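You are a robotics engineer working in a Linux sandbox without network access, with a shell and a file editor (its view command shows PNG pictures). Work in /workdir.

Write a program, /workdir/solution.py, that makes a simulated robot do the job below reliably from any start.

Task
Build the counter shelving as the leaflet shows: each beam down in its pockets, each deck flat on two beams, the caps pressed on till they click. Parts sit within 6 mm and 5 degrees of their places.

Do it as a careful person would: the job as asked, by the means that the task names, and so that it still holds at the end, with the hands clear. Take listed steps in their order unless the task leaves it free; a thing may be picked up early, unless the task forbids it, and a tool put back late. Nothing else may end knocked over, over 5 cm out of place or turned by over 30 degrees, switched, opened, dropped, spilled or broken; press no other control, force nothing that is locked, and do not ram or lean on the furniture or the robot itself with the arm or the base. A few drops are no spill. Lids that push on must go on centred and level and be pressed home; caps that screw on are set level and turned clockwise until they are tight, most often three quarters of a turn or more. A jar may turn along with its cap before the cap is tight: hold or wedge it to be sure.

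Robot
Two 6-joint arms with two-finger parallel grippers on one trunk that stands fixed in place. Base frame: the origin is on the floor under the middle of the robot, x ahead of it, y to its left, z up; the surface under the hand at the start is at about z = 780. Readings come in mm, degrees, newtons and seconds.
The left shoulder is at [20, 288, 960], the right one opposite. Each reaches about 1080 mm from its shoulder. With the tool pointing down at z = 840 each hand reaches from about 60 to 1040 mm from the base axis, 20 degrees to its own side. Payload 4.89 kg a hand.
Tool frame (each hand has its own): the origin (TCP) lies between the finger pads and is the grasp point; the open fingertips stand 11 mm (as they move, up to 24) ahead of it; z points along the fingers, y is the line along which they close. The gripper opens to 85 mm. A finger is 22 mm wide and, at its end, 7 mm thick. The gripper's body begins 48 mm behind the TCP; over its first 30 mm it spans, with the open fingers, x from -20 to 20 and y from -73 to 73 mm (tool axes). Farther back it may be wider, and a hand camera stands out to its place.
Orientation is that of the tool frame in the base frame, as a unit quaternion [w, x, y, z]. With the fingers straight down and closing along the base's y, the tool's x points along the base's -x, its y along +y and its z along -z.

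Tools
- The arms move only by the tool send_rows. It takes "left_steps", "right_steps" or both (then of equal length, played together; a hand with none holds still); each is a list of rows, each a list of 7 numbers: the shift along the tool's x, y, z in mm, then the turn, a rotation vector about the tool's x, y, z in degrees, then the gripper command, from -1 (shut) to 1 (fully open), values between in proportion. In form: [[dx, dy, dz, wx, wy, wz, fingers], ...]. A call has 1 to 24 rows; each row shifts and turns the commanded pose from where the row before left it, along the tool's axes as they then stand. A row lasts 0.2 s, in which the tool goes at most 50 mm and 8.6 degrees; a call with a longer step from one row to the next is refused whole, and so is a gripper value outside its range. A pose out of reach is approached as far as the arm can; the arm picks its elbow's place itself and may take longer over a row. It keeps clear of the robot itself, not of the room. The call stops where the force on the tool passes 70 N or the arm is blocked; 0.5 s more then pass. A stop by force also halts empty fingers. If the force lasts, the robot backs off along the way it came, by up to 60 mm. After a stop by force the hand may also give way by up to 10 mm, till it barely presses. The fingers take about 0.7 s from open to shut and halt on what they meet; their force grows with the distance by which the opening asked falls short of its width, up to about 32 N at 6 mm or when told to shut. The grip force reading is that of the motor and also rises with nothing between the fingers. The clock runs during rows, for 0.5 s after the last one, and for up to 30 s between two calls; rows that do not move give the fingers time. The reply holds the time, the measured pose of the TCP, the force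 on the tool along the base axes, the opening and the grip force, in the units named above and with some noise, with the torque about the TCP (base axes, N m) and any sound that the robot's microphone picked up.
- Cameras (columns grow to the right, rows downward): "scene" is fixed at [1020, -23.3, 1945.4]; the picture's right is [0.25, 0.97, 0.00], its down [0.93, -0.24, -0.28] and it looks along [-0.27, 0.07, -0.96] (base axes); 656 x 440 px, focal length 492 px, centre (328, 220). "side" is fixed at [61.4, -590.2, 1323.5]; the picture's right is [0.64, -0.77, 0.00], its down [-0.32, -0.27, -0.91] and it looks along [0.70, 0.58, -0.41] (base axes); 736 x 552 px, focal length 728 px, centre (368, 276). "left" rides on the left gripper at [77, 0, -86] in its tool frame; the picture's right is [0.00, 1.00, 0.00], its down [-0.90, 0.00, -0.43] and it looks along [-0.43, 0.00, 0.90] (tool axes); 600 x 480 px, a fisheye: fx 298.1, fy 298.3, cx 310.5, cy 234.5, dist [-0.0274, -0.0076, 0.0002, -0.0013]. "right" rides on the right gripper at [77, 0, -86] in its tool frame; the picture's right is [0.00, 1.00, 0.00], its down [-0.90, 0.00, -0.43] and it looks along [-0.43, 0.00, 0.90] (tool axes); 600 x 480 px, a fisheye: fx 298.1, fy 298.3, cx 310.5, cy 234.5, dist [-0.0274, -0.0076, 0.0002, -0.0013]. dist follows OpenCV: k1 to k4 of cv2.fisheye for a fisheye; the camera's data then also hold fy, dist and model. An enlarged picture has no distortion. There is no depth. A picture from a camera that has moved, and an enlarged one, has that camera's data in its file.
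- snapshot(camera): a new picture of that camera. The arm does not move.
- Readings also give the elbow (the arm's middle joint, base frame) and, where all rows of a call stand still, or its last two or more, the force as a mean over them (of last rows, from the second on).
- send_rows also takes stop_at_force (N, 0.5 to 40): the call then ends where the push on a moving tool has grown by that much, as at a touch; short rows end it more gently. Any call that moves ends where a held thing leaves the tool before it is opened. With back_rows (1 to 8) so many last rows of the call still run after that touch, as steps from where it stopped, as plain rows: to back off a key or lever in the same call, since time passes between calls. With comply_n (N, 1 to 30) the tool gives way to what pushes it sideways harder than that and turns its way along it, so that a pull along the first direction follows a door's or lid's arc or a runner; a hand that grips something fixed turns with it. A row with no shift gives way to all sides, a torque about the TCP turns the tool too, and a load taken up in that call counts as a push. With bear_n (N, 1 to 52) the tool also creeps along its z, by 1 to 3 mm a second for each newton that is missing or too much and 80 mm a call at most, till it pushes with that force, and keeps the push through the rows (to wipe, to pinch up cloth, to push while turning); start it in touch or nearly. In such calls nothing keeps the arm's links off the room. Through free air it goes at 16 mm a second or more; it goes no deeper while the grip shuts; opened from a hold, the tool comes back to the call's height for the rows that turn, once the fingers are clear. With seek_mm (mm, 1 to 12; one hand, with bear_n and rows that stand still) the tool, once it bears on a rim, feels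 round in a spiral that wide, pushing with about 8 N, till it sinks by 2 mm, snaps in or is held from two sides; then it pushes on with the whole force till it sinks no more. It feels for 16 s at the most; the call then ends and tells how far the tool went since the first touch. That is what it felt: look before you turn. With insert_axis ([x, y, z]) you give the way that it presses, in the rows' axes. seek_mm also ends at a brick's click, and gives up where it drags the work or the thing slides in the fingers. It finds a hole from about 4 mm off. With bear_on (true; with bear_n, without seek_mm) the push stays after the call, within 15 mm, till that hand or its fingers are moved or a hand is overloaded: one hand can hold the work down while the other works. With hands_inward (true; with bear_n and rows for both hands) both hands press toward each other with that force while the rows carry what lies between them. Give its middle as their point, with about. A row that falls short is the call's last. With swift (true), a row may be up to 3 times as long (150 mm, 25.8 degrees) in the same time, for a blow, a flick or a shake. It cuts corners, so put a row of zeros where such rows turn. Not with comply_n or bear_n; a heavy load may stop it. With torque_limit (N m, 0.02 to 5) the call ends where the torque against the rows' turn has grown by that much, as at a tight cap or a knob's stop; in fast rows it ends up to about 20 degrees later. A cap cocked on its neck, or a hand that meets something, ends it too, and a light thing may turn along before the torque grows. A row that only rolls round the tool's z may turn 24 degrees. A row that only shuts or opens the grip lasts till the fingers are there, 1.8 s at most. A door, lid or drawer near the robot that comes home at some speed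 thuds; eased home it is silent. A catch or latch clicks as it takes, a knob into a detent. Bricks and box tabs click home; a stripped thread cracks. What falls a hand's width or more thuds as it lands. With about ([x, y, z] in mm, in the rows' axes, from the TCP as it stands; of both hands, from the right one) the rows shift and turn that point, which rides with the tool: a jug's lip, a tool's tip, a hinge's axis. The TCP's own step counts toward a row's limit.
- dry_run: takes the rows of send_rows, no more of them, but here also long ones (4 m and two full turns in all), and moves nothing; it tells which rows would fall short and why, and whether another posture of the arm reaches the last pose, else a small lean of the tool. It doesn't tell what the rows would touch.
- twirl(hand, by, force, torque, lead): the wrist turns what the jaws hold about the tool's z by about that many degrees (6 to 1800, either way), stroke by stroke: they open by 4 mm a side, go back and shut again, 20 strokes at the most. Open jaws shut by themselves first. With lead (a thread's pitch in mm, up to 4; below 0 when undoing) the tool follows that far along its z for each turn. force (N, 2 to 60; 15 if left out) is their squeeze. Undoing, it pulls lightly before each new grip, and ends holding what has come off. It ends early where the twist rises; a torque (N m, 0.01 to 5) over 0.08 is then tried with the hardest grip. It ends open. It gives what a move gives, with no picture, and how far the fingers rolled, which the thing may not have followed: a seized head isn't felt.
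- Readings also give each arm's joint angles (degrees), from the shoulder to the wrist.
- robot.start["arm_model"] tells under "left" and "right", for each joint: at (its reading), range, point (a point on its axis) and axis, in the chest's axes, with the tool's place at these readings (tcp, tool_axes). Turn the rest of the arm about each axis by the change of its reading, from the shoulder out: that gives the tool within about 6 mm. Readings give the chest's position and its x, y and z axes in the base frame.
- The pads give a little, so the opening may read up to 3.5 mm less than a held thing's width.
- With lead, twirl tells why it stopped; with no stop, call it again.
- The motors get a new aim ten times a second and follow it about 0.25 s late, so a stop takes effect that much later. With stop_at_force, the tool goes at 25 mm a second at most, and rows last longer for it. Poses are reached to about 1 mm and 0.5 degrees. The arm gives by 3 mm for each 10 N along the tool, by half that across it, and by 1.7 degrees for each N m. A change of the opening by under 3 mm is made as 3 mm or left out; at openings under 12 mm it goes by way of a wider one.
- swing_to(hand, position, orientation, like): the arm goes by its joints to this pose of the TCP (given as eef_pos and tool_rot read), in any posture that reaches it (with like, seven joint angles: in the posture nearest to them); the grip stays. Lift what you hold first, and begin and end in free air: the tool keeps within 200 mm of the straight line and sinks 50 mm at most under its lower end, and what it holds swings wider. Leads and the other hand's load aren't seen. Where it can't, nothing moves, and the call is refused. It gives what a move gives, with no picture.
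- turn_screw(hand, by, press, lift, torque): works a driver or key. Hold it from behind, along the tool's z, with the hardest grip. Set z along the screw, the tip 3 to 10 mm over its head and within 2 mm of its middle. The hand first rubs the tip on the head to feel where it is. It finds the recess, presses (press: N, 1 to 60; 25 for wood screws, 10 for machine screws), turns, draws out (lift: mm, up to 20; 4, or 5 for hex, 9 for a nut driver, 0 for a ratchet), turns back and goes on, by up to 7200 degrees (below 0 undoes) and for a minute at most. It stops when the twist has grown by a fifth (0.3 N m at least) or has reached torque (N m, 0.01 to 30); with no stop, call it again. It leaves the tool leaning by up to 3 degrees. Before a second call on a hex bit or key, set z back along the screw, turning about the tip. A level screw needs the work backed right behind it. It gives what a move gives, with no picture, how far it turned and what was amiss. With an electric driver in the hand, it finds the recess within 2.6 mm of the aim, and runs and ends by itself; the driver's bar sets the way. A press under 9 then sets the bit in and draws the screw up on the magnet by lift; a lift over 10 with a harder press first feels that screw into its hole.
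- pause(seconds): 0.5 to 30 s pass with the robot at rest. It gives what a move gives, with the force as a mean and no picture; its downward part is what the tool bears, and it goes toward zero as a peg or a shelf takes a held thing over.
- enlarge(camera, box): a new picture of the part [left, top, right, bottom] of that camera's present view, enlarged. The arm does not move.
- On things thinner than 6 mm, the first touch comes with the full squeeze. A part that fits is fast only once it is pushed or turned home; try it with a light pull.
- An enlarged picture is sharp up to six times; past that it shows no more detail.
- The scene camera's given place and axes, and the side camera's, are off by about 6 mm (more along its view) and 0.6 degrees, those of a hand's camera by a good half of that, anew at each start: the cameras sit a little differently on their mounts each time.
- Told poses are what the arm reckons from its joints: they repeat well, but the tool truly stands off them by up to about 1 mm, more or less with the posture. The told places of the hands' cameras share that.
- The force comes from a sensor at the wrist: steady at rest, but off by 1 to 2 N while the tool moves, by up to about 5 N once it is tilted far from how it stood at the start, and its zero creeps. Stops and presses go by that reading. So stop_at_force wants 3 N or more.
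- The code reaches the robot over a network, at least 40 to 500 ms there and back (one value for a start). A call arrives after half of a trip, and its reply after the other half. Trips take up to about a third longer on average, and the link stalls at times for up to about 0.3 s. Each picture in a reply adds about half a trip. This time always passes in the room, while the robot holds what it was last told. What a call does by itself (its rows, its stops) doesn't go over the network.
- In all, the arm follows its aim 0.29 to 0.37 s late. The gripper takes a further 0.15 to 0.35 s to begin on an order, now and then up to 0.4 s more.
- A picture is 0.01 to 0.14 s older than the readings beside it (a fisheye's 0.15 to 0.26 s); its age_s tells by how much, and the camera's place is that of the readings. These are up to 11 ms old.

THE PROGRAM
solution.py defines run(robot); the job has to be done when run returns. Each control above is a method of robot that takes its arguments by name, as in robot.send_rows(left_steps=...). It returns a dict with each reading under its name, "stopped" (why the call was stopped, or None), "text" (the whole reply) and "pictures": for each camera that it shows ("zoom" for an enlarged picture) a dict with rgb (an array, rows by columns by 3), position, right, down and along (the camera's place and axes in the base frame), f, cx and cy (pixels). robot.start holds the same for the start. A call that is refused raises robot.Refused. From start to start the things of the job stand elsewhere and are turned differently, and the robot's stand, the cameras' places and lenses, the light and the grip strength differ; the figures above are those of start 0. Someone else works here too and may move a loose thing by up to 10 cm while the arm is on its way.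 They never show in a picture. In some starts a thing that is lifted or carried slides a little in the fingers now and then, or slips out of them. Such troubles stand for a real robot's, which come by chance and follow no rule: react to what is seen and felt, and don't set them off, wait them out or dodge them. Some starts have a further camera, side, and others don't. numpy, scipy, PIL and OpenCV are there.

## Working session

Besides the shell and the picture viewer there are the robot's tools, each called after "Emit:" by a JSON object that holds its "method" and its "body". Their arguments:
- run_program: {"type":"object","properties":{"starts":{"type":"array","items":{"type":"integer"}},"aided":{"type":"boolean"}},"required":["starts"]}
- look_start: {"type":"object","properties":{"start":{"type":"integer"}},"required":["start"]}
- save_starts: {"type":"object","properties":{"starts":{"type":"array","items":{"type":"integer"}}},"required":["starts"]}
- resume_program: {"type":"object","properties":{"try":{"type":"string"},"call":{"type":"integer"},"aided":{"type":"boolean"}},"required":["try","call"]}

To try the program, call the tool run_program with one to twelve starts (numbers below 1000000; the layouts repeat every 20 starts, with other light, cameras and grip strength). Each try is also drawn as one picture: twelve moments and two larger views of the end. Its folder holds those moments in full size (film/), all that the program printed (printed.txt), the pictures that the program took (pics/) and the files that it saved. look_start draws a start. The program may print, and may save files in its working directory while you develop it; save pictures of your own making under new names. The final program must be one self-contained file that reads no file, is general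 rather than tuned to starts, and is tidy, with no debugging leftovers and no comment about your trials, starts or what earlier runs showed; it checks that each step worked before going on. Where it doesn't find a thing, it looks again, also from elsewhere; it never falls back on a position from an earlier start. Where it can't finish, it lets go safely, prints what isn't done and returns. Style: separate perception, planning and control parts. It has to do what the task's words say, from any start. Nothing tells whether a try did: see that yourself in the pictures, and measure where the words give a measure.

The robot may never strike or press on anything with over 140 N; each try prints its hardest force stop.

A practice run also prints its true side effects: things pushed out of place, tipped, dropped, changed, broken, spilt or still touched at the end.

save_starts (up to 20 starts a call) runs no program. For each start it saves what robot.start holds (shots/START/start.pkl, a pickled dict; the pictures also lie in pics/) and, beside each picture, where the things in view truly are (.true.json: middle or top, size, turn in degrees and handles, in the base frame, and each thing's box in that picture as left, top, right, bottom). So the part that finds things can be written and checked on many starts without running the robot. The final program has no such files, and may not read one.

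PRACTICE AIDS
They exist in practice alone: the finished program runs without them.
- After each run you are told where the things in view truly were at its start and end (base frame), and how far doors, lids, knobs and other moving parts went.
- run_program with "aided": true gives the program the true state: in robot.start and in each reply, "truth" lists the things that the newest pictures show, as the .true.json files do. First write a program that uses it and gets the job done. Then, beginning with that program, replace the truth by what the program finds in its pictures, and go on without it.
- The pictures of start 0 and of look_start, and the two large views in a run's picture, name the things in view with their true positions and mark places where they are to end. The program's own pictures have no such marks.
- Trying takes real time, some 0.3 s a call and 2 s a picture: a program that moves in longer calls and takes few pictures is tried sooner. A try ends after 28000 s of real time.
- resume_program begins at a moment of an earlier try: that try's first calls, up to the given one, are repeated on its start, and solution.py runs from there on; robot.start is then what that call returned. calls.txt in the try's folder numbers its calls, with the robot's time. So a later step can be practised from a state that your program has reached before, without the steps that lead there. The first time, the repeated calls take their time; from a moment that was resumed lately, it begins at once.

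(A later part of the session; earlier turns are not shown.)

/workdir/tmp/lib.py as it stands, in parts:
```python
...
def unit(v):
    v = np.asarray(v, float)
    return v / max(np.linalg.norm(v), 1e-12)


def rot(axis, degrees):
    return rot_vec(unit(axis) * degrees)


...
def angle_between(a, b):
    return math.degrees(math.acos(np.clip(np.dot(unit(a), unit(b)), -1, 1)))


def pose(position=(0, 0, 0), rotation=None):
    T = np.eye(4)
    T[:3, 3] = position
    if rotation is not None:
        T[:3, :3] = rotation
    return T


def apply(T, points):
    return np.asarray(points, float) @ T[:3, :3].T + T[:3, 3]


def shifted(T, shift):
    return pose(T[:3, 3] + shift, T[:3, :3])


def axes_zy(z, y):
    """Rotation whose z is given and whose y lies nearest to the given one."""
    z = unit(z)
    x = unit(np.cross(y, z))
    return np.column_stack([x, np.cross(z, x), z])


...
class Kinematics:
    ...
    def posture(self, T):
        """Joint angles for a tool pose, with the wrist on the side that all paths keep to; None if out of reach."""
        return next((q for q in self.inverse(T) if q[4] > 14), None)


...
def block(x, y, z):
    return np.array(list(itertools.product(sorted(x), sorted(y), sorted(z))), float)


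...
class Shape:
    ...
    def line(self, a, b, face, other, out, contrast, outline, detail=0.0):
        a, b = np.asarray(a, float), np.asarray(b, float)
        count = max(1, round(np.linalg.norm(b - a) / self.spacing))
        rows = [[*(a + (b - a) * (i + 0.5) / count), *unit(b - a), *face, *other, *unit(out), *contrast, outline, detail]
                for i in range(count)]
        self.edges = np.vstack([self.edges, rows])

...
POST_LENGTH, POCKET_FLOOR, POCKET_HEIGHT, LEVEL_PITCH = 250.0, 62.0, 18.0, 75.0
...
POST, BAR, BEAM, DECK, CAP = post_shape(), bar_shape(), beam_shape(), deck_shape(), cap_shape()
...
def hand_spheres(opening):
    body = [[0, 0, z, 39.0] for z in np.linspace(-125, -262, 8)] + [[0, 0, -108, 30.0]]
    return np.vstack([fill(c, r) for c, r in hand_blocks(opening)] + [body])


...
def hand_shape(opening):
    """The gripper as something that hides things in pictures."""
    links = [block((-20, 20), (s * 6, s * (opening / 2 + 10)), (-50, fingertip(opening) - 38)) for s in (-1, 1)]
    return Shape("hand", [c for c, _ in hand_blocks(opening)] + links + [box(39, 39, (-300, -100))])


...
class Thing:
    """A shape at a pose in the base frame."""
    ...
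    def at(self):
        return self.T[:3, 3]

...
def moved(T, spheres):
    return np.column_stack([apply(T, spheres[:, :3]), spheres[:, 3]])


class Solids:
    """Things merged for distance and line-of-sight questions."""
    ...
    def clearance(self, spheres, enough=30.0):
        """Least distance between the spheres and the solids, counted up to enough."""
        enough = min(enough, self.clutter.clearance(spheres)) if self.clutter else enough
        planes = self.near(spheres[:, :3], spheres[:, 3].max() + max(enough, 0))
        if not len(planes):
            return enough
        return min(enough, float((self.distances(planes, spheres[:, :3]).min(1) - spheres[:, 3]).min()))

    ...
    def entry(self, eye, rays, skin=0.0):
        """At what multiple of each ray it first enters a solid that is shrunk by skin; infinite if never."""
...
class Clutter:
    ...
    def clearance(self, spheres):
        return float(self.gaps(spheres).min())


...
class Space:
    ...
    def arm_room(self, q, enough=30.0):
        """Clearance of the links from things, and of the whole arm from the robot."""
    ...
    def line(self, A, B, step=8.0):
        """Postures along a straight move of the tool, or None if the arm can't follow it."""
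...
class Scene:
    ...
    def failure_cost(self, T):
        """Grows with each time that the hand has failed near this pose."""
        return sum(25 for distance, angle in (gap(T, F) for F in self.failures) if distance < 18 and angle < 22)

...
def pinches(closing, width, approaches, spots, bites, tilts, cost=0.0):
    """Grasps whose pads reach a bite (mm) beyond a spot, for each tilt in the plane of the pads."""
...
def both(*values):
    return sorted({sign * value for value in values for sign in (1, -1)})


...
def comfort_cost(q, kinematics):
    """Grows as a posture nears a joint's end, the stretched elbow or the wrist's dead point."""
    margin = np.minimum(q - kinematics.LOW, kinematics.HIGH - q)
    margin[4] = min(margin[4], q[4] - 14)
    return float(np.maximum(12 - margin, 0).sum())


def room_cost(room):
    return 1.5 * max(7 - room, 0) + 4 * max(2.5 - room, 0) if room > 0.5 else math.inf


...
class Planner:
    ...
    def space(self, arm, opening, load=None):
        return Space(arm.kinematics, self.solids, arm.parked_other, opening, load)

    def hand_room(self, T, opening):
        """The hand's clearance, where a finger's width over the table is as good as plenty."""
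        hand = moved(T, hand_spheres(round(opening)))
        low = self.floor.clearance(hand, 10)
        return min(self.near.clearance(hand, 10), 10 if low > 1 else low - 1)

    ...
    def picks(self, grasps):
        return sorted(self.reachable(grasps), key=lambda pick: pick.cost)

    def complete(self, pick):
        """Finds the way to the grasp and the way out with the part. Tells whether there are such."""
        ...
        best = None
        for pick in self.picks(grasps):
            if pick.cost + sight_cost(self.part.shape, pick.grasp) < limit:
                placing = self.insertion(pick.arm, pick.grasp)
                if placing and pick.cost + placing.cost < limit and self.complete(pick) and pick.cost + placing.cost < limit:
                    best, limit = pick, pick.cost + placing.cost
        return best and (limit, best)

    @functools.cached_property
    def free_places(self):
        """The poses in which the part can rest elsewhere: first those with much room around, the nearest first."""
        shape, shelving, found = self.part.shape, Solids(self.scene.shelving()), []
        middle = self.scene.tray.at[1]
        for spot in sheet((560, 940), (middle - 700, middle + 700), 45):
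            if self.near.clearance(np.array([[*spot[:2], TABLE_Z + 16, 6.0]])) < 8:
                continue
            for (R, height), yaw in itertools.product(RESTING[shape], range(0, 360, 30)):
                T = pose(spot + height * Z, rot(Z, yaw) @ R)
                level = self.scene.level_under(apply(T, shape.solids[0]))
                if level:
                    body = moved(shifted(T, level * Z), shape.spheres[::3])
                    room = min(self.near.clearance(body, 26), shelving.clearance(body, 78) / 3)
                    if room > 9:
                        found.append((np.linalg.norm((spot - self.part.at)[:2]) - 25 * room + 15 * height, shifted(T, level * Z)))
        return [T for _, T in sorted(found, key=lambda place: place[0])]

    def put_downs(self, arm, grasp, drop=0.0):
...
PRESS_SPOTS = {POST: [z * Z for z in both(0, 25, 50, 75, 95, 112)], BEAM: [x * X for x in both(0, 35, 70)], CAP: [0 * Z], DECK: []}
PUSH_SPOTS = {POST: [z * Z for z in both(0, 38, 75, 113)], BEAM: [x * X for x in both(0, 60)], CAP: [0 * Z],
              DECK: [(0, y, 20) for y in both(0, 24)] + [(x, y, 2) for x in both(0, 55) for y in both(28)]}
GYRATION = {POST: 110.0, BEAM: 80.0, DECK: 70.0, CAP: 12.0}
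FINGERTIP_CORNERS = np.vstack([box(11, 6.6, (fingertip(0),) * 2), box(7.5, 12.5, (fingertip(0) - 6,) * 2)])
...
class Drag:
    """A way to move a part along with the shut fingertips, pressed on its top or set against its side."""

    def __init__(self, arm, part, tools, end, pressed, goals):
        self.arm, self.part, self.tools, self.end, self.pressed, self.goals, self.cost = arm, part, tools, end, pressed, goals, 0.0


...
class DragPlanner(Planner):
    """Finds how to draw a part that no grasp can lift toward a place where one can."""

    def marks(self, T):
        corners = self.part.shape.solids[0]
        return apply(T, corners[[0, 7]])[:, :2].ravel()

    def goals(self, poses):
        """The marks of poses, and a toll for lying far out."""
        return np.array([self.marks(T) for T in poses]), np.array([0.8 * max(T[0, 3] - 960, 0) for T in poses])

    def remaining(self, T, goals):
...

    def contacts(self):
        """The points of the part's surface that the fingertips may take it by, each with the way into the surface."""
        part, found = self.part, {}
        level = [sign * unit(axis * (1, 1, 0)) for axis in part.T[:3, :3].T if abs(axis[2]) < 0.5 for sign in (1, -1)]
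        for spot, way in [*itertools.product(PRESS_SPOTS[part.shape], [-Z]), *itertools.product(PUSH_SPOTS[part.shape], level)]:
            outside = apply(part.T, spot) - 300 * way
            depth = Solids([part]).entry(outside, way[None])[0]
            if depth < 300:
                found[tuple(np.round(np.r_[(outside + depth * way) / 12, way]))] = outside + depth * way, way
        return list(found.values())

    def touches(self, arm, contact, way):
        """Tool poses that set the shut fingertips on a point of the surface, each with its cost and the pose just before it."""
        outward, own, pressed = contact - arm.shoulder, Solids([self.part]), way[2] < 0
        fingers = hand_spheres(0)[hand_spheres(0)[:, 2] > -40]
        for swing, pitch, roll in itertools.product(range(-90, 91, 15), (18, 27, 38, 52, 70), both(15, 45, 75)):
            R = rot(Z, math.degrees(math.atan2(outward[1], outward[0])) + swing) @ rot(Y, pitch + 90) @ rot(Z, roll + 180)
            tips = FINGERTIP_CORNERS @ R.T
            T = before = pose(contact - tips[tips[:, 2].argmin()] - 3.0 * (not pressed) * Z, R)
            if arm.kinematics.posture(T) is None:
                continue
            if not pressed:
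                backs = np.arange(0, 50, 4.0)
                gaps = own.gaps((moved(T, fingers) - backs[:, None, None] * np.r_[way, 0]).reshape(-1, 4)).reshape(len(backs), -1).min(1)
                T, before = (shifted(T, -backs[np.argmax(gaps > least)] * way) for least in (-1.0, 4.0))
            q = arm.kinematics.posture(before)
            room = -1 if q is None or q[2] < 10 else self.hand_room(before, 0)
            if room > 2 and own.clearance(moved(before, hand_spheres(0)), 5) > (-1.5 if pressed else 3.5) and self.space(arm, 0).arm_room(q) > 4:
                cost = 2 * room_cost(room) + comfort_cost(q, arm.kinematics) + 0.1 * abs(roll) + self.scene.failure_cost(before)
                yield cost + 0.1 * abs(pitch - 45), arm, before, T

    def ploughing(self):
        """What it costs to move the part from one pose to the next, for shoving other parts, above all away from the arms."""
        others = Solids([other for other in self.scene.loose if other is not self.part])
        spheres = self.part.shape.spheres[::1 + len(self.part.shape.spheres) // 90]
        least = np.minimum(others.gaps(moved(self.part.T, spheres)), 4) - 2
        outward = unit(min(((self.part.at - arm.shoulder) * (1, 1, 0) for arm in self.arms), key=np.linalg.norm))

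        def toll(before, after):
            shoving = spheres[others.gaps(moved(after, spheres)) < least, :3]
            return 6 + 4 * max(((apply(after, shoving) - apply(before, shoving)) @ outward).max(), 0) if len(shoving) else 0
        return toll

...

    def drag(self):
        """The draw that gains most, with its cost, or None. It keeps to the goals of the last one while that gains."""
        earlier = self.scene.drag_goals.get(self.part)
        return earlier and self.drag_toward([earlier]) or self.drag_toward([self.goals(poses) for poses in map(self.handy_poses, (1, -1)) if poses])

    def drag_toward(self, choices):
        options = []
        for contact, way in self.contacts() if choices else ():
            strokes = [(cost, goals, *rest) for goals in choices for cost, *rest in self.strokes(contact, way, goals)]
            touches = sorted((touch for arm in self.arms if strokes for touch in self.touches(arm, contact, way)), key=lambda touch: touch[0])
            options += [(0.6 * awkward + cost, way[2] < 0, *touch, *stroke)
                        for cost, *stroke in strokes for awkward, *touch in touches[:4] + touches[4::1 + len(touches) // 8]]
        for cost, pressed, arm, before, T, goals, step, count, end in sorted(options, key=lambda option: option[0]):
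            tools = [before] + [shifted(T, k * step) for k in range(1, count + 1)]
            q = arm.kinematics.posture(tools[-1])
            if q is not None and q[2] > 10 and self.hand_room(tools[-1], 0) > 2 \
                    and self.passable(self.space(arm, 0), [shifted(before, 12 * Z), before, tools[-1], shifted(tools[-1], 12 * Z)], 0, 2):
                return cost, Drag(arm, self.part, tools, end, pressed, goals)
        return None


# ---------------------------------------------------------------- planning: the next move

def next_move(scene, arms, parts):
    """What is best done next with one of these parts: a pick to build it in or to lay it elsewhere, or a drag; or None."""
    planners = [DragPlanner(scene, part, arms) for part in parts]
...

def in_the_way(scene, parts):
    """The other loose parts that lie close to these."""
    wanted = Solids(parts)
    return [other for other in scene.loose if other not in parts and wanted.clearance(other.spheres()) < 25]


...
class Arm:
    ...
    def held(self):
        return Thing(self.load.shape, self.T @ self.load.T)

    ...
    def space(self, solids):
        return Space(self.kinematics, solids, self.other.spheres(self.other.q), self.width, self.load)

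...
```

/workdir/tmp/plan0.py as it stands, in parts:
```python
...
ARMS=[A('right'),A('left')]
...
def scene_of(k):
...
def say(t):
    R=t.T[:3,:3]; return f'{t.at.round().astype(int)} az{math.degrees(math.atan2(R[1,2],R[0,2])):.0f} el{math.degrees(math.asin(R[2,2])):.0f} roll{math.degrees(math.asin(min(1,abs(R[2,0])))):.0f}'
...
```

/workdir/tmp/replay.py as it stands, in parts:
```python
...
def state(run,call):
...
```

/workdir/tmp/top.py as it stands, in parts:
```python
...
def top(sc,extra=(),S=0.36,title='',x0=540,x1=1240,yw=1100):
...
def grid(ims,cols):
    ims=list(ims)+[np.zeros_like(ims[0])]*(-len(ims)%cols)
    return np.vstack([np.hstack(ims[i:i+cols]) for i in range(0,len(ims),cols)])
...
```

View /workdir/tmp/m2.png

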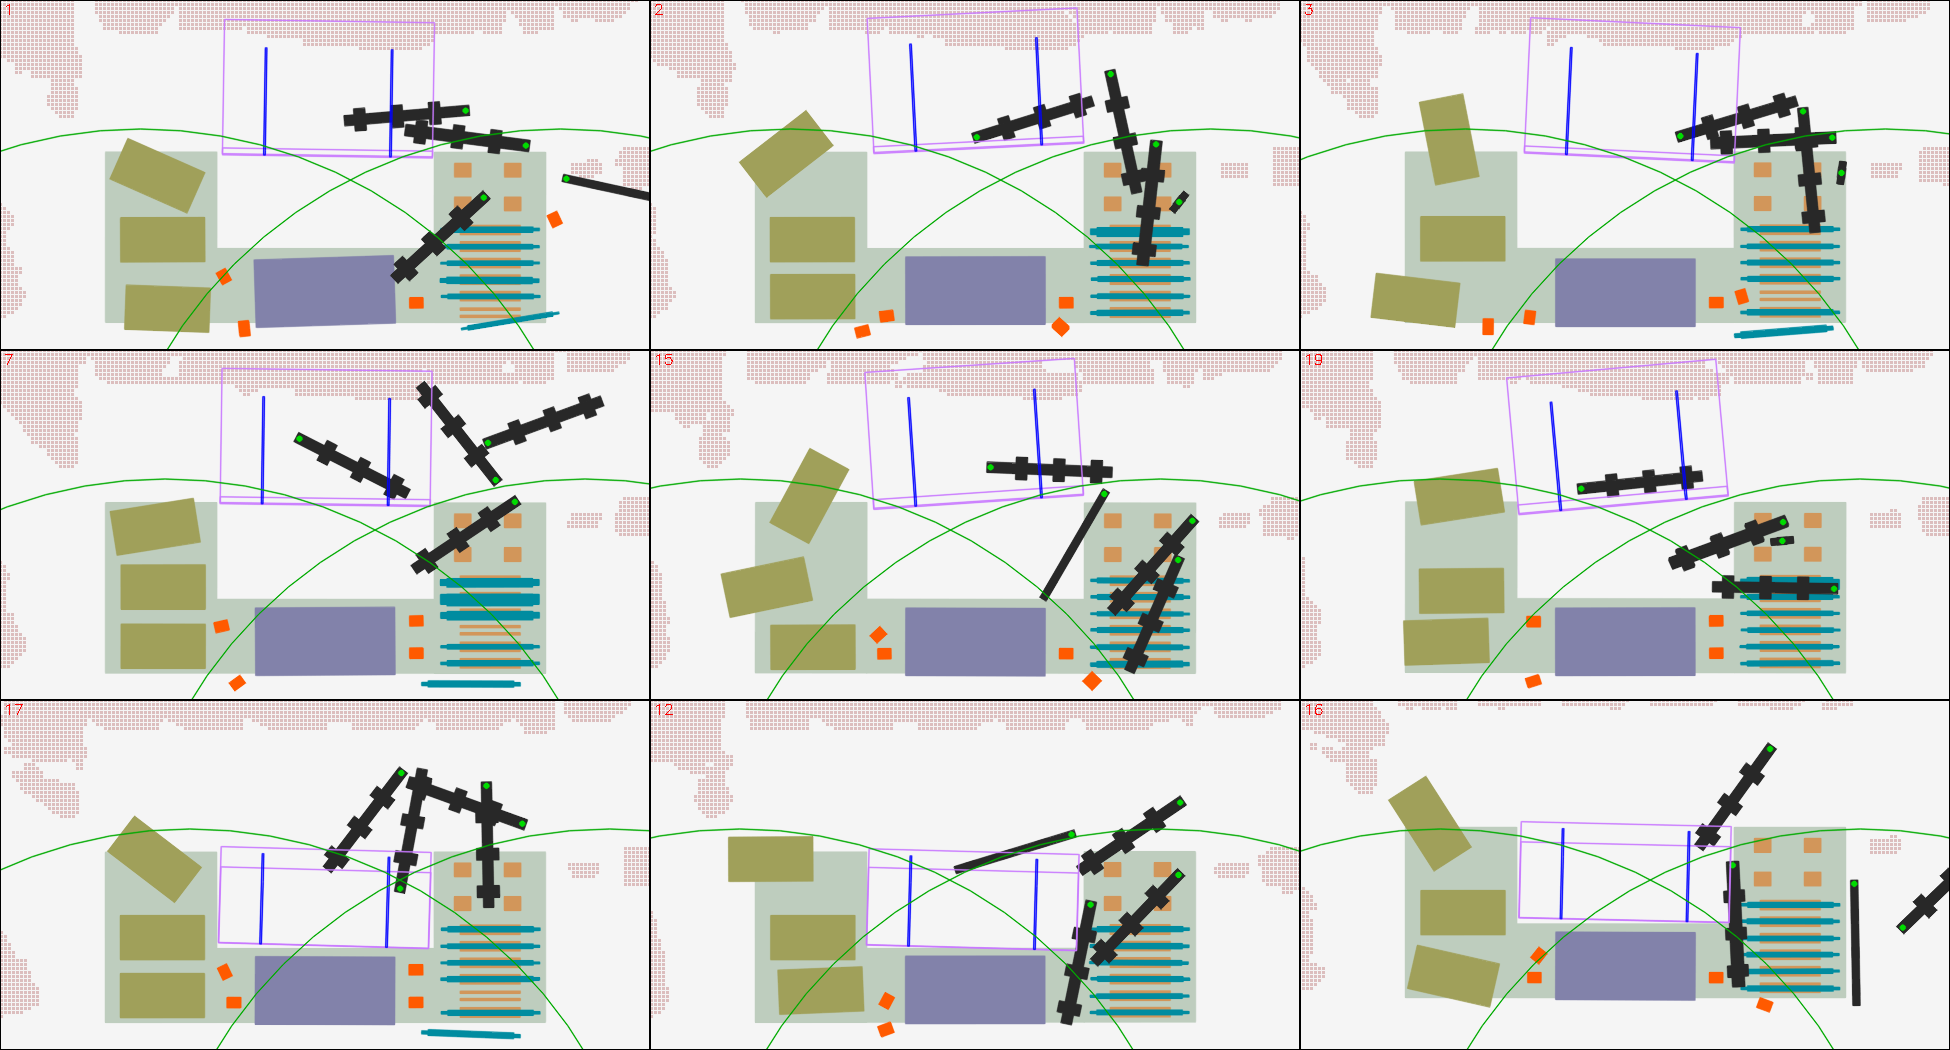

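```bash
cd /workdir; cat tmp/plan1_all.txt; cat src/b_kinematics.py src/a_geometry.py; cat tmp/replay.py
```

```text
== 0 post: direct r c8 1s; direct r c78 3s; direct r c77 1s; PRESS r n13 az36 p38 13s; PUSH r n7 az52 p38 4s; PUSH r n5 az-4 p38 2s; STAGE post c54 1s; direct r c8 0s;
== 1 post: direct r c10 2s; STAGE post c73 7s; direct r c12 1s; PRESS r n14 az29 p52 9s; STAGE post c82 3s; direct l c14 1s; PUSH r n7 az-24 p38 4s; direct r c8 0s;
== 2 post: direct r c4 3s; direct r c13 2s; direct r c6 0s; PRESS r n14 az29 p52 5s; direct r c15 1s;
== 3 post: direct r c4 1s; direct r c12 0s; PRESS r n14 az-51 p52 13s; direct r c81 1s; PRESS r n12 az-19 p52 6s; direct r c79 1s;
== 4 post: direct r c8 1s; direct l c10 1s; direct r c83 1s; PRESS r n3 az83 p38 11s; PUSH r n2 az32 p38 1s; PUSH r n3 az49 p38 7s; PRESS r n7 az69 p38 4s; STAGE post c56 2s; direct r c8 0s;
== 5 post: direct r c7 3s; direct r c25 2s; STAGE post c78 6s; direct r c8 0s; direct r c80 1s;
== 6 post: direct r c3 2s; direct r c13 1s; direct r c10 0s; direct r c93 1s;
== 7 post: direct r c11 1s; STAGE post c54 3s; direct r c12 1s; PRESS r n10 az-10 p52 10s; STAGE post c53 2s; direct r c20 0s; STUCK ['[1010   46  787] az-117 el0 roll0'] 6s
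== 8 post: direct r c31 9s; direct r c74 13s; direct r c79 2s; PRESS r n4 az18 p38 10s; PRESS r n5 az53 p38 4s; PRESS r n9 az14 p38 2s; STAGE post c54 1s; direct r c8 0s;
== 9 post: direct r c10 2s; direct l c13 1s; direct r c6 1s; PRESS r n14 az33 p38 10s; direct r c79 1s;
== 10 post: direct r c6 2s; direct r c8 0s; PRESS r n5 az44 p38 24s; STAGE post c83 5s; direct r c4 1s; PRESS r n14 az6 p52 8s; direct r c22 0s;
== 11 post: direct r c7 2s; direct r c16 1s; direct l c52 3s; PRESS r n13 az-3 p38 10s; STAGE post c77 1s; direct r c8 0s;
== 12 post: direct r c15 9s; direct r c46 8s; direct r c51 13s; STAGE post c82 2s; direct r c4 0s;
== 13 post: direct r c14 1s; direct l c16 1s; direct r c53 1s; PRESS r n14 az13 p38 6s; PUSH r n6 az30 p38 3s; PUSH r n5 az-27 p52 2s; direct r c11 0s;
== 15 post: direct r c3 2s; direct r c10 1s; direct r c13 0s; PRESS r n12 az53 p52 5s; direct r c79 1s;
== 16 post: direct r c3 2s; direct l c27 1s; STAGE post c53 4s; direct r c20 0s; PRESS r n14 az14 p38 7s; direct r c12 0s;


# ---------------------------------------------------------------- arm kinematics

class Kinematics:
    """Closed-form model of one arm. The left arm is the right one's mirror image."""

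    UPPER, FORE, OFFSET, WRIST, HAND = 425.0, 392.0, 134.0, 100.0, 242.0
    LOW = np.array([-168.0, -93.0, 6.0, -63.0, -167.0, -172.0])
    HIGH = np.array([168.0, 110.0, 161.0, 270.0, 167.0, 172.0])

    def __init__(self, side, start):
        self.flip = np.array([1.0, 1.0 if side == "right" else -1.0, 1.0])
        self.base = (np.array(start["arm_model"][side]["point"][0]) + start["chest position"]) * self.flip

    def chain(self, q):
        """Tool pose, and the joint points with the directions n (pitch axes) and k (wrist link)."""
        a, b, c, d, e, f = np.radians(q)
        u, n = np.array([math.cos(a), math.sin(a), 0.0]), np.array([-math.sin(a), math.cos(a), 0.0])
        t = b + c - d + math.pi / 2
        elbow = self.base + self.UPPER * (math.sin(b) * u + math.cos(b) * Z)
        wrist = elbow + self.FORE * (math.sin(b + c) * u + math.cos(b + c) * Z)
        k = math.sin(t) * u + math.cos(t) * Z
        across = math.cos(t) * u - math.sin(t) * Z
        flange = wrist + self.OFFSET * n + self.WRIST * k
        z = math.cos(e) * n + math.sin(e) * across
        side = math.cos(e) * across - math.sin(e) * n
        x, y = -math.cos(f) * k - math.sin(f) * side, math.sin(f) * k - math.cos(f) * side
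        m = self.flip
        T = pose((flange + self.HAND * z) * m, np.column_stack([x * m, y * m * m[1], z * m]))
        return T, [v * m for v in (self.base, elbow, wrist, flange, n, k)]

    def forward(self, q):
        return self.chain(q)[0]

    def inverse(self, T):
        """The joint angles (up to two wrist postures) that reach a tool pose."""
        m = self.flip
        p, x, z = T[:3, 3] * m, T[:3, 0] * m, T[:3, 2] * m
        dx, dy, dz = p - self.HAND * z - self.base
        if dx * dx + dy * dy < (self.OFFSET + 20) ** 2:
            return []
        r = math.sqrt(dx * dx + dy * dy - self.OFFSET ** 2)
        a = math.atan2(dy, dx) - math.atan2(self.OFFSET, r)
        u, n = np.array([math.cos(a), math.sin(a), 0.0]), np.array([-math.sin(a), math.cos(a), 0.0])
        found = []
        for sign in (1.0, -1.0):
            e = sign * math.acos(np.clip(z @ n, -1, 1))
            t = math.atan2(-z[2] * sign, (z @ u) * sign)
            ru, rz = r - self.WRIST * math.sin(t), dz - self.WRIST * math.cos(t)
            cosine = (ru * ru + rz * rz - self.UPPER ** 2 - self.FORE ** 2) / (2 * self.UPPER * self.FORE)
            if abs(cosine) > 1:
                continue
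            c = math.acos(cosine)
            b = math.atan2(ru, rz) - math.atan2(self.FORE * math.sin(c), self.UPPER + self.FORE * cosine)
            k = math.sin(t) * u + math.cos(t) * Z
            side = math.cos(e) * (math.cos(t) * u - math.sin(t) * Z) - math.sin(e) * n
            q = np.degrees([a, b, c, b + c + math.pi / 2 - t, e, math.atan2(-x @ side, -x @ k)])
            q[3] = (q[3] + 76.5) % 360 - 76.5
            if np.all(q >= self.LOW) and np.all(q <= self.HIGH):
                found.append(q)
        return found

    def posture(self, T):
        """Joint angles for a tool pose, with the wrist on the side that all paths keep to; None if out of reach."""
        return next((q for q in self.inverse(T) if q[4] > 14), None)
import contextlib
import copy
import functools
import itertools
import math

import cv2
import numpy as np
from scipy import ndimage, optimize, sparse, spatial
from scipy.spatial.transform import Rotation

X, Y, Z = np.eye(3)
inv = np.linalg.inv


def unit(v):
    v = np.asarray(v, float)
    return v / max(np.linalg.norm(v), 1e-12)


def rot(axis, degrees):
    return rot_vec(unit(axis) * degrees)


def rot_vec(degrees):
    return cv2.Rodrigues(np.radians(np.asarray(degrees, float)))[0]


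def turn_of(matrix):
    """Rotation vector of a matrix, in degrees."""
    return np.degrees(Rotation.from_matrix(matrix).as_rotvec())


def angle_between(a, b):
    return math.degrees(math.acos(np.clip(np.dot(unit(a), unit(b)), -1, 1)))


def pose(position=(0, 0, 0), rotation=None):
    T = np.eye(4)
    T[:3, 3] = position
    if rotation is not None:
        T[:3, :3] = rotation
    return T


def apply(T, points):
    return np.asarray(points, float) @ T[:3, :3].T + T[:3, 3]


def shifted(T, shift):
    return pose(T[:3, 3] + shift, T[:3, :3])


def axes_zy(z, y):
    """Rotation whose z is given and whose y lies nearest to the given one."""
    z = unit(z)
    x = unit(np.cross(y, z))
    return np.column_stack([x, np.cross(z, x), z])


def blend(A, B, t):
    turn = turn_of(A[:3, :3].T @ B[:3, :3])
    return pose(A[:3, 3] + t * (B[:3, 3] - A[:3, 3]), A[:3, :3] @ rot_vec(t * turn))


def gap(A, B):
    """Distance in mm and angle in degrees between two poses."""
    cosine = (np.trace(A[:3, :3].T @ B[:3, :3]) - 1) / 2
    return float(np.linalg.norm(A[:3, 3] - B[:3, 3])), math.degrees(math.acos(np.clip(cosine, -1, 1)))


def wrap(degrees):
    return (degrees + 180.0) % 360.0 - 180.0
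from plan0 import *
import lib
def state(run,call):
    cs=sorted(int(f.split('_c')[-1][:-4]) for f in glob.glob(f'/workdir/runs/{run}/state_c*.pkl'))
    c=max(x for x in cs if x<=call)
    f=f'/workdir/runs/{run}/state_c{c}.pkl'
    sc=restore(None,f)
    d=f'/workdir/runs/{run}/pics/000_'
    if not os.path.exists(d+'left.json'): d=sorted(glob.glob('/workdir/runs/*_'+run.split('_')[1]+'/pics/000_left.json'))[-1][:-9]
    cams={n:Camera(pic(d+n+'.png')) for n in('right','left')}
    for n,(c,t) in pickle.load(open(f,'rb'))['cams'].items():
        if n in cams: cams[n].correction,cams[n].table_tone=c,t
    return sc,cams
def views_of(run,cams,ns):
    fs=sorted(glob.glob(f'/workdir/runs/{run}/pics/*_zoom.png'),key=lambda f:int(os.path.basename(f).split('_')[0]))
    out=[]
    for n in ns:
        name,opening,Ts,ws,*more=pickle.load(open(f'/workdir/runs/{run}/v{n:03d}.pkl','rb'))
        v=View(pic(fs[n-1]),cams[name],[Thing(hand_shape(max(round(w),0)),T) for T,w in zip(Ts,ws)],opening); v.more=more[0] if more else None
        out.append(v)
    return out
def scene_at(run,call,view):
    sc=state(run,call)[0]; d=view.more
    th=[t and Thing(SHAPES[t[0]],t[1]) for t in d['things']]
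    s=Scene(*th[:3]); s.loose=th[3:]; s.clutter=sc.clutter
    s.built={Slot(SHAPES[k],i,j,l):Thing(SHAPES[k],T) for (k,i,j,l),T in d['built']}
    return s,[Thing(SHAPES[k],T) for k,T in d['held']]
```

```bash
cd /workdir; cp -r src tmp/src_030pre; python3 - <<'E'
import re
p='src/h_plans.py'; s=open(p).read()
s=s.replace('''    def hand_room(self, T, opening):
        """The hand's clearance, where a finger's width over the table is as good as plenty."""
        hand = moved(T, hand_spheres(round(opening)))
''','''    def hand(self, opening):
        return hand_spheres(round(opening))

    def hand_room(self, T, opening):
        """The hand's clearance, where a finger's width over the table is as good as plenty."""
        hand = moved(T, self.hand(opening))
''')
open(p,'w').write(s)
p='src/h_shifts.py'; s=open(p).read()
s=s.replace('''PUSH_SPOTS = {POST: [z * Z for z in both(0, 38, 75, 113)], BEAM: [x * X for x in both(0, 60)], CAP: [0 * Z],
              DECK: [(0, y, 20) for y in both(0, 24)] + [(x, y, 2) for x in both(0, 55) for y in both(28)]}
''','''PUSH_SPOTS = {POST: [z * Z for z in both(0, 38, 75, 113)], BEAM: [x * X for x in both(0, 70)], CAP: [0 * Z],
              DECK: [(0, y, 20) for y in both(0, 24)] + [(x, y, 2) for x in both(0, 55) for y in both(28)]}
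POCKET_SPOTS = [(x, 0, -56 + LEVEL_PITCH * k) for x in both(17) for k in range(3)]
''')
s=s.replace('''    """A way to move a part along with the shut fingertips, pressed on its top or set against its side."""''',
'''    """A way to move a part along with the hand's tip, pressed on its top or set against its side."""''')
s=s.replace('''    """Finds how to draw a part that no grasp can lift toward a place where one can."""

''','''    """Finds how the shut fingertips can draw a part that no grasp can lift toward a place where one can."""

    tips, presses = FINGERTIP_CORNERS, True

''')
a=s.index('    def contacts(self):'); b=s.index('    def ploughing(self):')
s=s[:a]+'''    def contacts(self):
        """The points of the part's surface that it may be taken by, each with the way into the surface."""
        part, found = self.part, {}
        level = [sign * unit(axis * (1, 1, 0)) for axis in part.T[:3, :3].T if abs(axis[2]) < 0.5 for sign in (1, -1)]
        lengthwise = [way for way in level if part.shape is POST and abs(way @ part.T[:3, 2]) > 0.7]
        for spots, ways in ((PRESS_SPOTS[part.shape], [-Z] * self.presses), (PUSH_SPOTS[part.shape], level), (POCKET_SPOTS, lengthwise)):
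            for spot, way in itertools.product(spots, ways):
                outside = apply(part.T, spot) - 35 * way
                depth = Solids([part]).entry(outside, way[None])[0]
                if depth < 35:
                    found[tuple(np.round(np.r_[(outside + depth * way) / 12, way]))] = outside + depth * way, way
        return list(found.values())

    def attitudes(self, bearing, way, fine):
        """Ways to hold the tool for a contact that lies at this bearing from the shoulder, each with its cost."""
        choices = (range(-100, 101, 5), (13, 18, 23, 28, 35, 44, 55), both(0, 25, 50, 70, 90)) if fine else \\
            (range(-90, 91, 15), (18, 27, 38, 52, 70), both(15, 45, 75))
        for swing, pitch, roll in itertools.product(*choices):
            yield 0.1 * (abs(roll) + abs(pitch - 45)), rot(Z, bearing + swing) @ rot(Y, pitch + 90) @ rot(Z, roll + 180)

    def touches(self, arm, contact, way, fine):
        """Tool poses that set the tip on a point of the surface, each with its cost and the pose just before it."""
        outward, own, pressed, hand = contact - arm.shoulder, Solids([self.part]), way[2] < 0, self.hand(0)
        front = hand[spatial.distance.cdist(hand[:, :3], self.tips).min(1) < 62]
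        for cost, R in self.attitudes(math.degrees(math.atan2(outward[1], outward[0])), way, fine):
            tips = self.tips @ R.T
            T = before = pose(contact - tips[tips[:, 2].argmin()] - 3.0 * (not pressed) * Z, R)
            if arm.kinematics.posture(T) is None or self.hand_room(shifted(T, -20 * way), 0) < -15:
                continue
            if not pressed:
                backs = np.arange(0, 50, 4.0)
                gaps = own.gaps((moved(T, front) - backs[:, None, None] * np.r_[way, 0]).reshape(-1, 4)).reshape(len(backs), -1).min(1)
                T, before = (shifted(T, -backs[np.argmax(gaps > least)] * way) for least in (-1.0, 4.0))
            q = arm.kinematics.posture(before)
            room = -1 if q is None or q[2] < 10 else self.hand_room(before, 0)
            if room > 2 and own.clearance(moved(before, hand), 5) > (-1.5 if pressed else 3.5) and self.space(arm, 0).arm_room(q) > 4:
                yield cost + 2 * room_cost(room) + comfort_cost(q, arm.kinematics) + self.scene.failure_cost(before), arm, before, T

'''+s[b:]
a=s.index('    def drag(self):'); b=s.index('        options = []\n        for contact, way in self.contacts()')
s=s[:a]+'''    @functools.cached_property
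    def new_goals(self):
        return [self.goals(poses) for poses in map(self.handy_poses, (1, -1)) if poses]

    def drag(self, mover=None, fine=False):
        """The draw that gains most, with its cost, or None. It keeps to the goals of the last one while that gains."""
        mover, earlier = mover or self, self.scene.drag_goals.get(self.part)
        return earlier and mover.drag_toward([earlier], fine) or mover.drag_toward(self.new_goals, fine)

    def drag_toward(self, choices, fine):
'''+s[b:]
s=s.replace("for touch in self.touches(arm, contact, way))","for touch in self.touches(arm, contact, way, fine))")
s=s.replace('''

# ---------------------------------------------------------------- planning: the next move
''','''

class HookPlanner(DragPlanner):
    """Finds how the far end of a held beam can draw a part that lies beyond the fingertips."""

    presses = False

    def __init__(self, scene, part, arm, held):
        super().__init__(scene, part, [arm])
        end = math.copysign(1, held[:3, 0] @ held[:3, 3])
        self.length, self.tips = end * held[:3, 0], apply(held, block((98.5 * end,) * 2, (-1.5, 1.5), (-11, 8)))
        self.spheres = np.vstack([hand_spheres(8), moved(held, BEAM.spheres)])

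    def hand(self, opening):
        return self.spheres

    def attitudes(self, bearing, way, fine):
        """A beam that slopes too little rides over the part, and one pushed edgewise swings in the fingers."""
        for swing, pitch, roll in itertools.product(range(-105, 106, 15), (22, 36, 50, 70), range(0, 360, 30)):
            R = rot(Z, bearing + swing) @ rot(Y, pitch + 90) @ rot(Z, roll) @ axes_zy(self.length, Y).T
            along = R @ self.length
            if angle_between(along, -way) > 35:
                yield 25 * abs(unit(np.cross(along, way)) @ R[:, 1]) + 15 * max(-along @ way, 0), R


HOOK_GRASPS = [grasp for end in (1, -1) for grasp in pinches(Y, 8, [-Z], [72 * end * X], [8], [end * tilt for tilt in (15, 38, 58)])]


# ---------------------------------------------------------------- planning: the next move
''')
s=s.replace('''def in_the_way(scene, parts):''','''def hook_pick(scene, arms, part):
    """The best pick of a beam by its end with which the part can then be drawn nearer, or None."""
    planner, drags, best = DragPlanner(scene, part, arms), {}, (np.inf, None)
    for fetcher in (Planner(scene, beam, arms) for beam in scene.loose if beam.shape is BEAM):
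        for pick in fetcher.picks(HOOK_GRASPS):
            hold = pick.arm, *np.round(pick.grasp.held[:3, 3])
            if hold not in drags:
                drags[hold] = planner.drag(HookPlanner(scene, part, pick.arm, pick.grasp.held))
            if drags[hold] and drags[hold][0] + pick.cost < best[0] and fetcher.complete(pick):
                best = drags[hold][0] + pick.cost, pick
    return best[1]


def in_the_way(scene, parts):''')
open(p,'w').write(s)
E
cat tmp/lib.py | head -20; cat > tmp/w9.py <<'E'
from replay import *
from top import top,grid
def sim(name,sc,post):
    msg=f'== {name} {say(post)}\n'; ims=[]; t0=time.time()
    pl=DragPlanner(sc,post,ARMS); d=pl.drag(fine=True); msg+=f'  fine {d and round(d[0])} goals {[len(g[0]) for g in pl.new_goals]} {time.time()-t0:.0f}s\n'; t0=time.time()
    pick=hook_pick(sc,ARMS,post)
    if not pick: return msg+f'  no hook {time.time()-t0:.0f}s',ims
    msg+=f'  pick {pick.arm.side} {pick.part.at.round()} held {pick.grasp.held[:3,3].round()} cost {pick.cost:.0f} {time.time()-t0:.0f}s\n'
    sc.loose.remove(pick.part)
    for it in range(4):
        t0=time.time(); hp=HookPlanner(sc,post,pick.arm,pick.grasp.held); d=DragPlanner(sc,post,ARMS).drag(hp)
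        if not d: msg+='  no more\n'; break
        dr=d[1]; T=dr.tools[0]; s=T[:3,:3]@hp.length; z=T[:3,2]; ang=lambda z:f'az{math.degrees(math.atan2(z[1],z[0])):.0f} p{math.degrees(math.asin(-z[2])):.0f}'
        msg+=f'  hook c{d[0]:.0f} n{len(dr.tools)-1} stick {ang(s)} tool {ang(z)} y {T[:3,1].round(2)} tip {apply(T,hp.tips).mean(0).round()} step {(dr.tools[-1]-dr.tools[0])[:3,3].round()} q {pick.arm.kinematics.posture(T).round()} {time.time()-t0:.0f}s\n'
        im,px=top(sc,[Thing(POST,dr.end),Thing(BEAM,T@pick.grasp.held),Thing(BEAM,dr.tools[-1]@pick.grasp.held)],title=name,S=.7,x0=800,yw=900); a,c=px([T[:3,3],apply(T,-120*Z)]); cv2.line(im,tuple(a),tuple(c),(0,200,255),2,cv2.LINE_AA,4); ims.append(im)
        post.T=dr.end; sc.drag_goals[post]=dr.goals
        mv=next_move(sc,ARMS,[post]); msg+=f'   then {type(mv).__name__} {mv and round(mv.cost)}\n'
        if isinstance(mv,Pick): break
    return msg,ims
def job(a):
    if isinstance(a,int):
        sc=scene_of(a); posts=[t for t in sc.loose if t.shape is POST]; keep=max(posts,key=lambda p:p.at[1] if p.at[0]>960 else -1e3)
        sc.loose=[t for t in sc.loose if t.shape is not POST or t is keep]
    else:
        sc=state(*a)[0]; keep=max((p for p in sc.loose if p.shape is POST),key=lambda p:p.at[0])
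    return sim(str(a),sc,keep)
if __name__=='__main__':
    from multiprocessing import Pool
    cv2.setNumThreads(1); ims=[]
    for m,i in Pool(2).imap(job,[7,19,('029_start103',348),('029_start117',303)]): print(m,flush=True); ims+=i
    cv2.imwrite('m1.png',grid(ims,3))
E
cd tmp; export OMP_NUM_THREADS=1; ./build.sh tmp/dev.py; tail -3 plan1_all.txt; timeout 560 python3 w9.py
```

```text
import contextlib
import copy
import functools
import itertools
import math

import cv2
import numpy as np
from scipy import ndimage, optimize, sparse, spatial
from scipy.spatial.transform import Rotation

X, Y, Z = np.eye(3)
inv = np.linalg.inv


def unit(v):
    v = np.asarray(v, float)
    return v / max(np.linalg.norm(v), 1e-12)


== 17 post: direct r c46 1s; STAGE post c78 3s; direct r c8 0s; PRESS r n13 az87 p52 20s; STAGE post c53 1s; direct r c8 0s; PRESS r n10 az57 p38 9s; PRESS r n11 az16 p38 4s; STAGE post c85 1s; direct r c9 0s;
== 18 post: direct r c14 11s; direct r c14 9s; direct r c40 6s; STAGE post c74 7s; direct r c7 0s;
== 19 post: direct r c4 3s; direct r c8 2s; direct r c18 1s; STUCK ['[976  20 787] az-84 el0 roll0'] 7s
== 7 [1010   46  787] az-117 el0 roll0
  fine 83 goals [1, 9] 44s
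  pick right [ 614. -230.  801.] held [-37.   0.  86.] cost 20 118s
  hook c116 n6 stick az98 p36 tool az60 p30 y [ 0.08 -0.58 -0.81] tip [1006.  -16.  785.] step [  -5. -101.    0.] q [  -5.   69.   44.  150.   39. -157.] 13s
   then Drag 90
  hook c8 n13 stick az48 p70 tool az7 p45 y [-0.18 -0.94 -0.3 ] tip [1000. -119.  786.] step [  -1. -199.    0.] q [   8.   48.   69.  162.   91. -155.] 9s
   then Pick 8

== 19 [976  20 787] az-84 el0 roll0
  fine 183 goals [3, 3] 44s
  pick right [ 614. -280.  800.] held [-71.  -0.  38.] cost 20 78s
  hook c174 n2 stick az109 p22 tool az23 p33 y [-0.37 -0.47 -0.8 ] tip [ 982. -113.  790.] step [-9. 37.  0.] q [  -5.   64.   61.  179.   67. -123.] 7s
   then NoneType None
  no more

== ('029_start103', 348) [1139 -411  787] az73 el-0 roll1
  fine None goals [12, 10] 11s
  pick right [ 577. -216.  792.] held [-57.  -0.  68.] cost 14 31s
  hook c15 n12 stick az-45 p50 tool az37 p46 y [ 0.82 -0.11  0.56] tip [1162. -427.  788.] step [-164.   92.    0.] q [-12.  69.  29. 130.  59.  86.] 5s
   then Pick 52

== ('029_start117', 303) [1006   79  789] az151 el1 roll0
  fine 152 goals [8, 12] 37s
  pick right [ 614. -181.  801.] held [-37.   0.  86.] cost 15 105s
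  hook c78 n11 stick az88 p22 tool az54 p34 y [-0.51 -0.3  -0.8 ] tip [986.  59. 792.] step [ 45. 163.   0.] q [   1.   64.   58.  163.   49. -113.] 15s
   then Drag 91
  no more
```

```bash
cd /workdir/tmp; cat > w10.py <<'E'
from w9 import *
import w9
ang=lambda z:f'az{math.degrees(math.atan2(z[1],z[0])):.0f} p{math.degrees(math.asin(-z[2])):.0f}'
def sim(name,sc,post):
    msg=f'== {name} {say(post)}\n'; ims=[]
    for it in range(4):
        t0=time.time(); mv=next_move(sc,ARMS,[post])
        if isinstance(mv,Pick): msg+='  PICK\n'; break
        pl=DragPlanner(sc,post,ARMS); d=(0,mv) if mv else pl.drag(fine=True)
        if not d: msg+='  no more\n'; break
        dr=d[1]; T=dr.tools[0]
        msg+=f'  {"coarse" if mv else "fine"} {"press" if dr.pressed else "push"} {dr.arm.side} c{d[0]:.0f} n{len(dr.tools)-1} tool {ang(T[:3,2])} y {T[:3,1].round(2)} tip {apply(T,24*Z).round()} step {(dr.tools[-1]-dr.tools[0])[:3,3].round()} q {dr.arm.kinematics.posture(T).round()} room {pl.hand_room(T,0):.1f} {time.time()-t0:.0f}s\n'
        im,px=top(sc,[Thing(POST,dr.end),Thing(hand_shape(0),T)],title=name,S=.7,x0=800,yw=900); ims.append(im)
        post.T=dr.end; sc.drag_goals[post]=dr.goals
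    return msg,ims
w9.sim=sim
if __name__=='__main__':
    from multiprocessing import Pool
    cv2.setNumThreads(1); ims=[]
    for m,i in Pool(2).imap(job,[7,19,('029_start117',303)]): print(m,flush=True); ims+=i
    cv2.imwrite('m2.png',grid(ims,3))
E
export OMP_NUM_THREADS=1; timeout 560 python3 w10.py
```

```text
multiprocessing.pool.RemoteTraceback: 
"""
Traceback (most recent call last):
  File "/workdir/tmp/w9.py", line 26, in job
    return sim(str(a),sc,keep)
  File "/workdir/tmp/w10.py", line 13, in sim
    im,px=top(sc,[Thing(POST,dr.end),Thing(hand_shape(0),T)],title=name,S=.7,x0=800,yw=900); ims.append(im)
          ~~~^^^^^^^^^^^^^^^^^^^^^^^^^^^^^^^^^^^^^^^^^^^^^^^^^^^^^^^^^^^^^^^^^^^^^^^^^^^^^^
  File "/workdir/tmp/top.py", line 10, in top
    h=cv2.convexHull(px(apply(t.T,s))); c=COL[t.shape.kind]
                                          ~~~^^^^^^^^^^^^^^
KeyError: 'hand'
"""

The above exception was the direct cause of the following exception:

Traceback (most recent call last):
  File "/workdir/tmp/w10.py", line 20, in <module>
    for m,i in Pool(2).imap(job,[7,19,('029_start117',303)]): print(m,flush=True); ims+=i
               ~~~~~~~~~~~~^^^^^^^^^^^^^^^^^^^^^^^^^^^^^^^^^
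KeyError: 'hand'
```

View /workdir/tmp/m2.png

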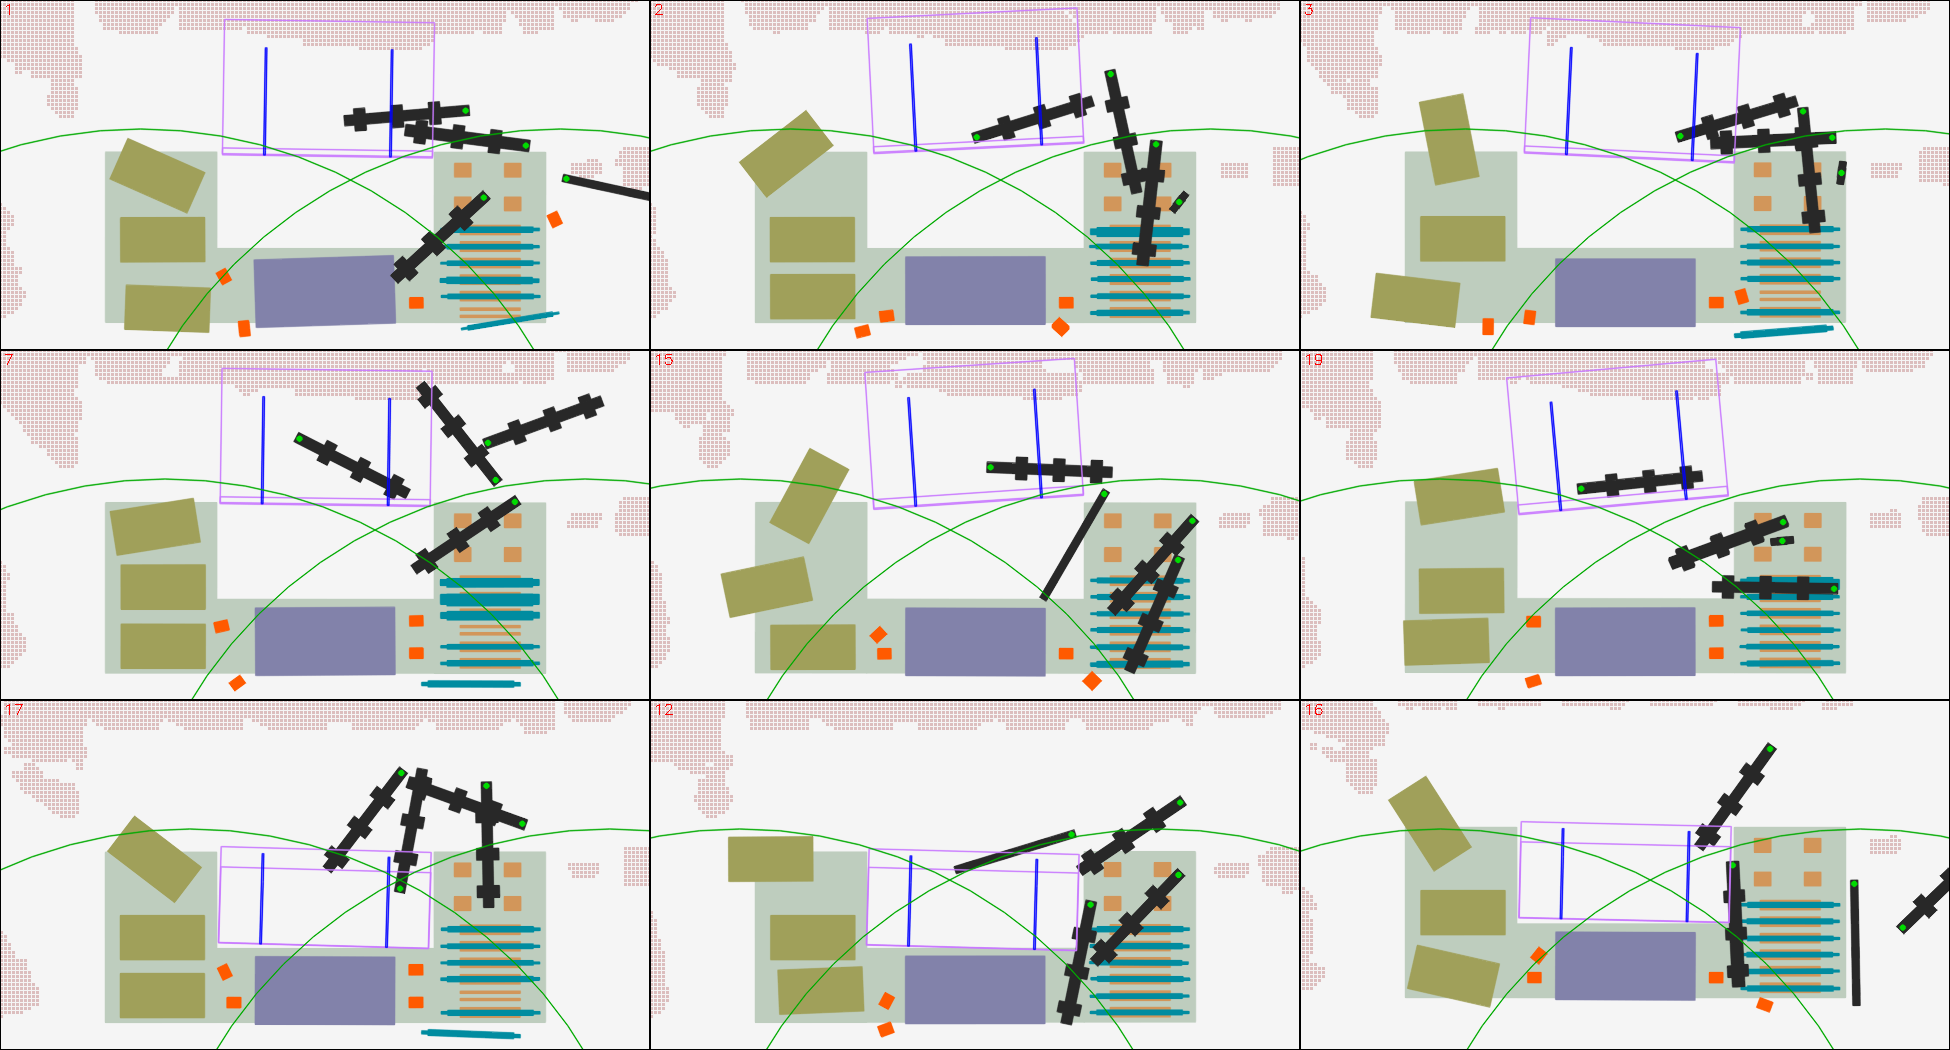

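```bash
cd /workdir/tmp; sed -i "s/^COL={/COL={'hand':(0,0,0),/" top.py; export OMP_NUM_THREADS=1; timeout 560 python3 w10.py
```

```text
== 7 [1010   46  787] az-117 el0 roll0
  fine press right c83 n11 tool az87 p35 y [0.03 0.57 0.82] tip [967. -42. 801.] step [   0. -165.    0.] q [  2.  81.  22. 109.  35.   8.] room 5.2 61s
  PICK

== 19 [976  20 787] az-84 el0 roll0
  fine push right c183 n1 tool az80 p44 y [0.12 0.68 0.72] tip [1003. -112.  789.] step [-4. 18.  0.] q [ -1.  82.  17. 108.  45.  13.] room 9.7 60s
  no more

== ('029_start117', 303) [1006   79  789] az151 el1 roll0
  fine press right c152 n5 tool az64 p35 y [ 0.9  -0.44  0.  ] tip [993.  94. 805.] step [ 19. -72.   0.] q [ 12.  90.  11. 142.  50. 144.] room 7.5 51s
  coarse press right c0 n10 tool az38 p38 y [ 0.72 -0.66  0.2 ] tip [1058.    1.  805.] step [   0. -150.    0.] q [ 11.  87.  17. 152.  69. 147.] room 10.0 3s
  PICK
```

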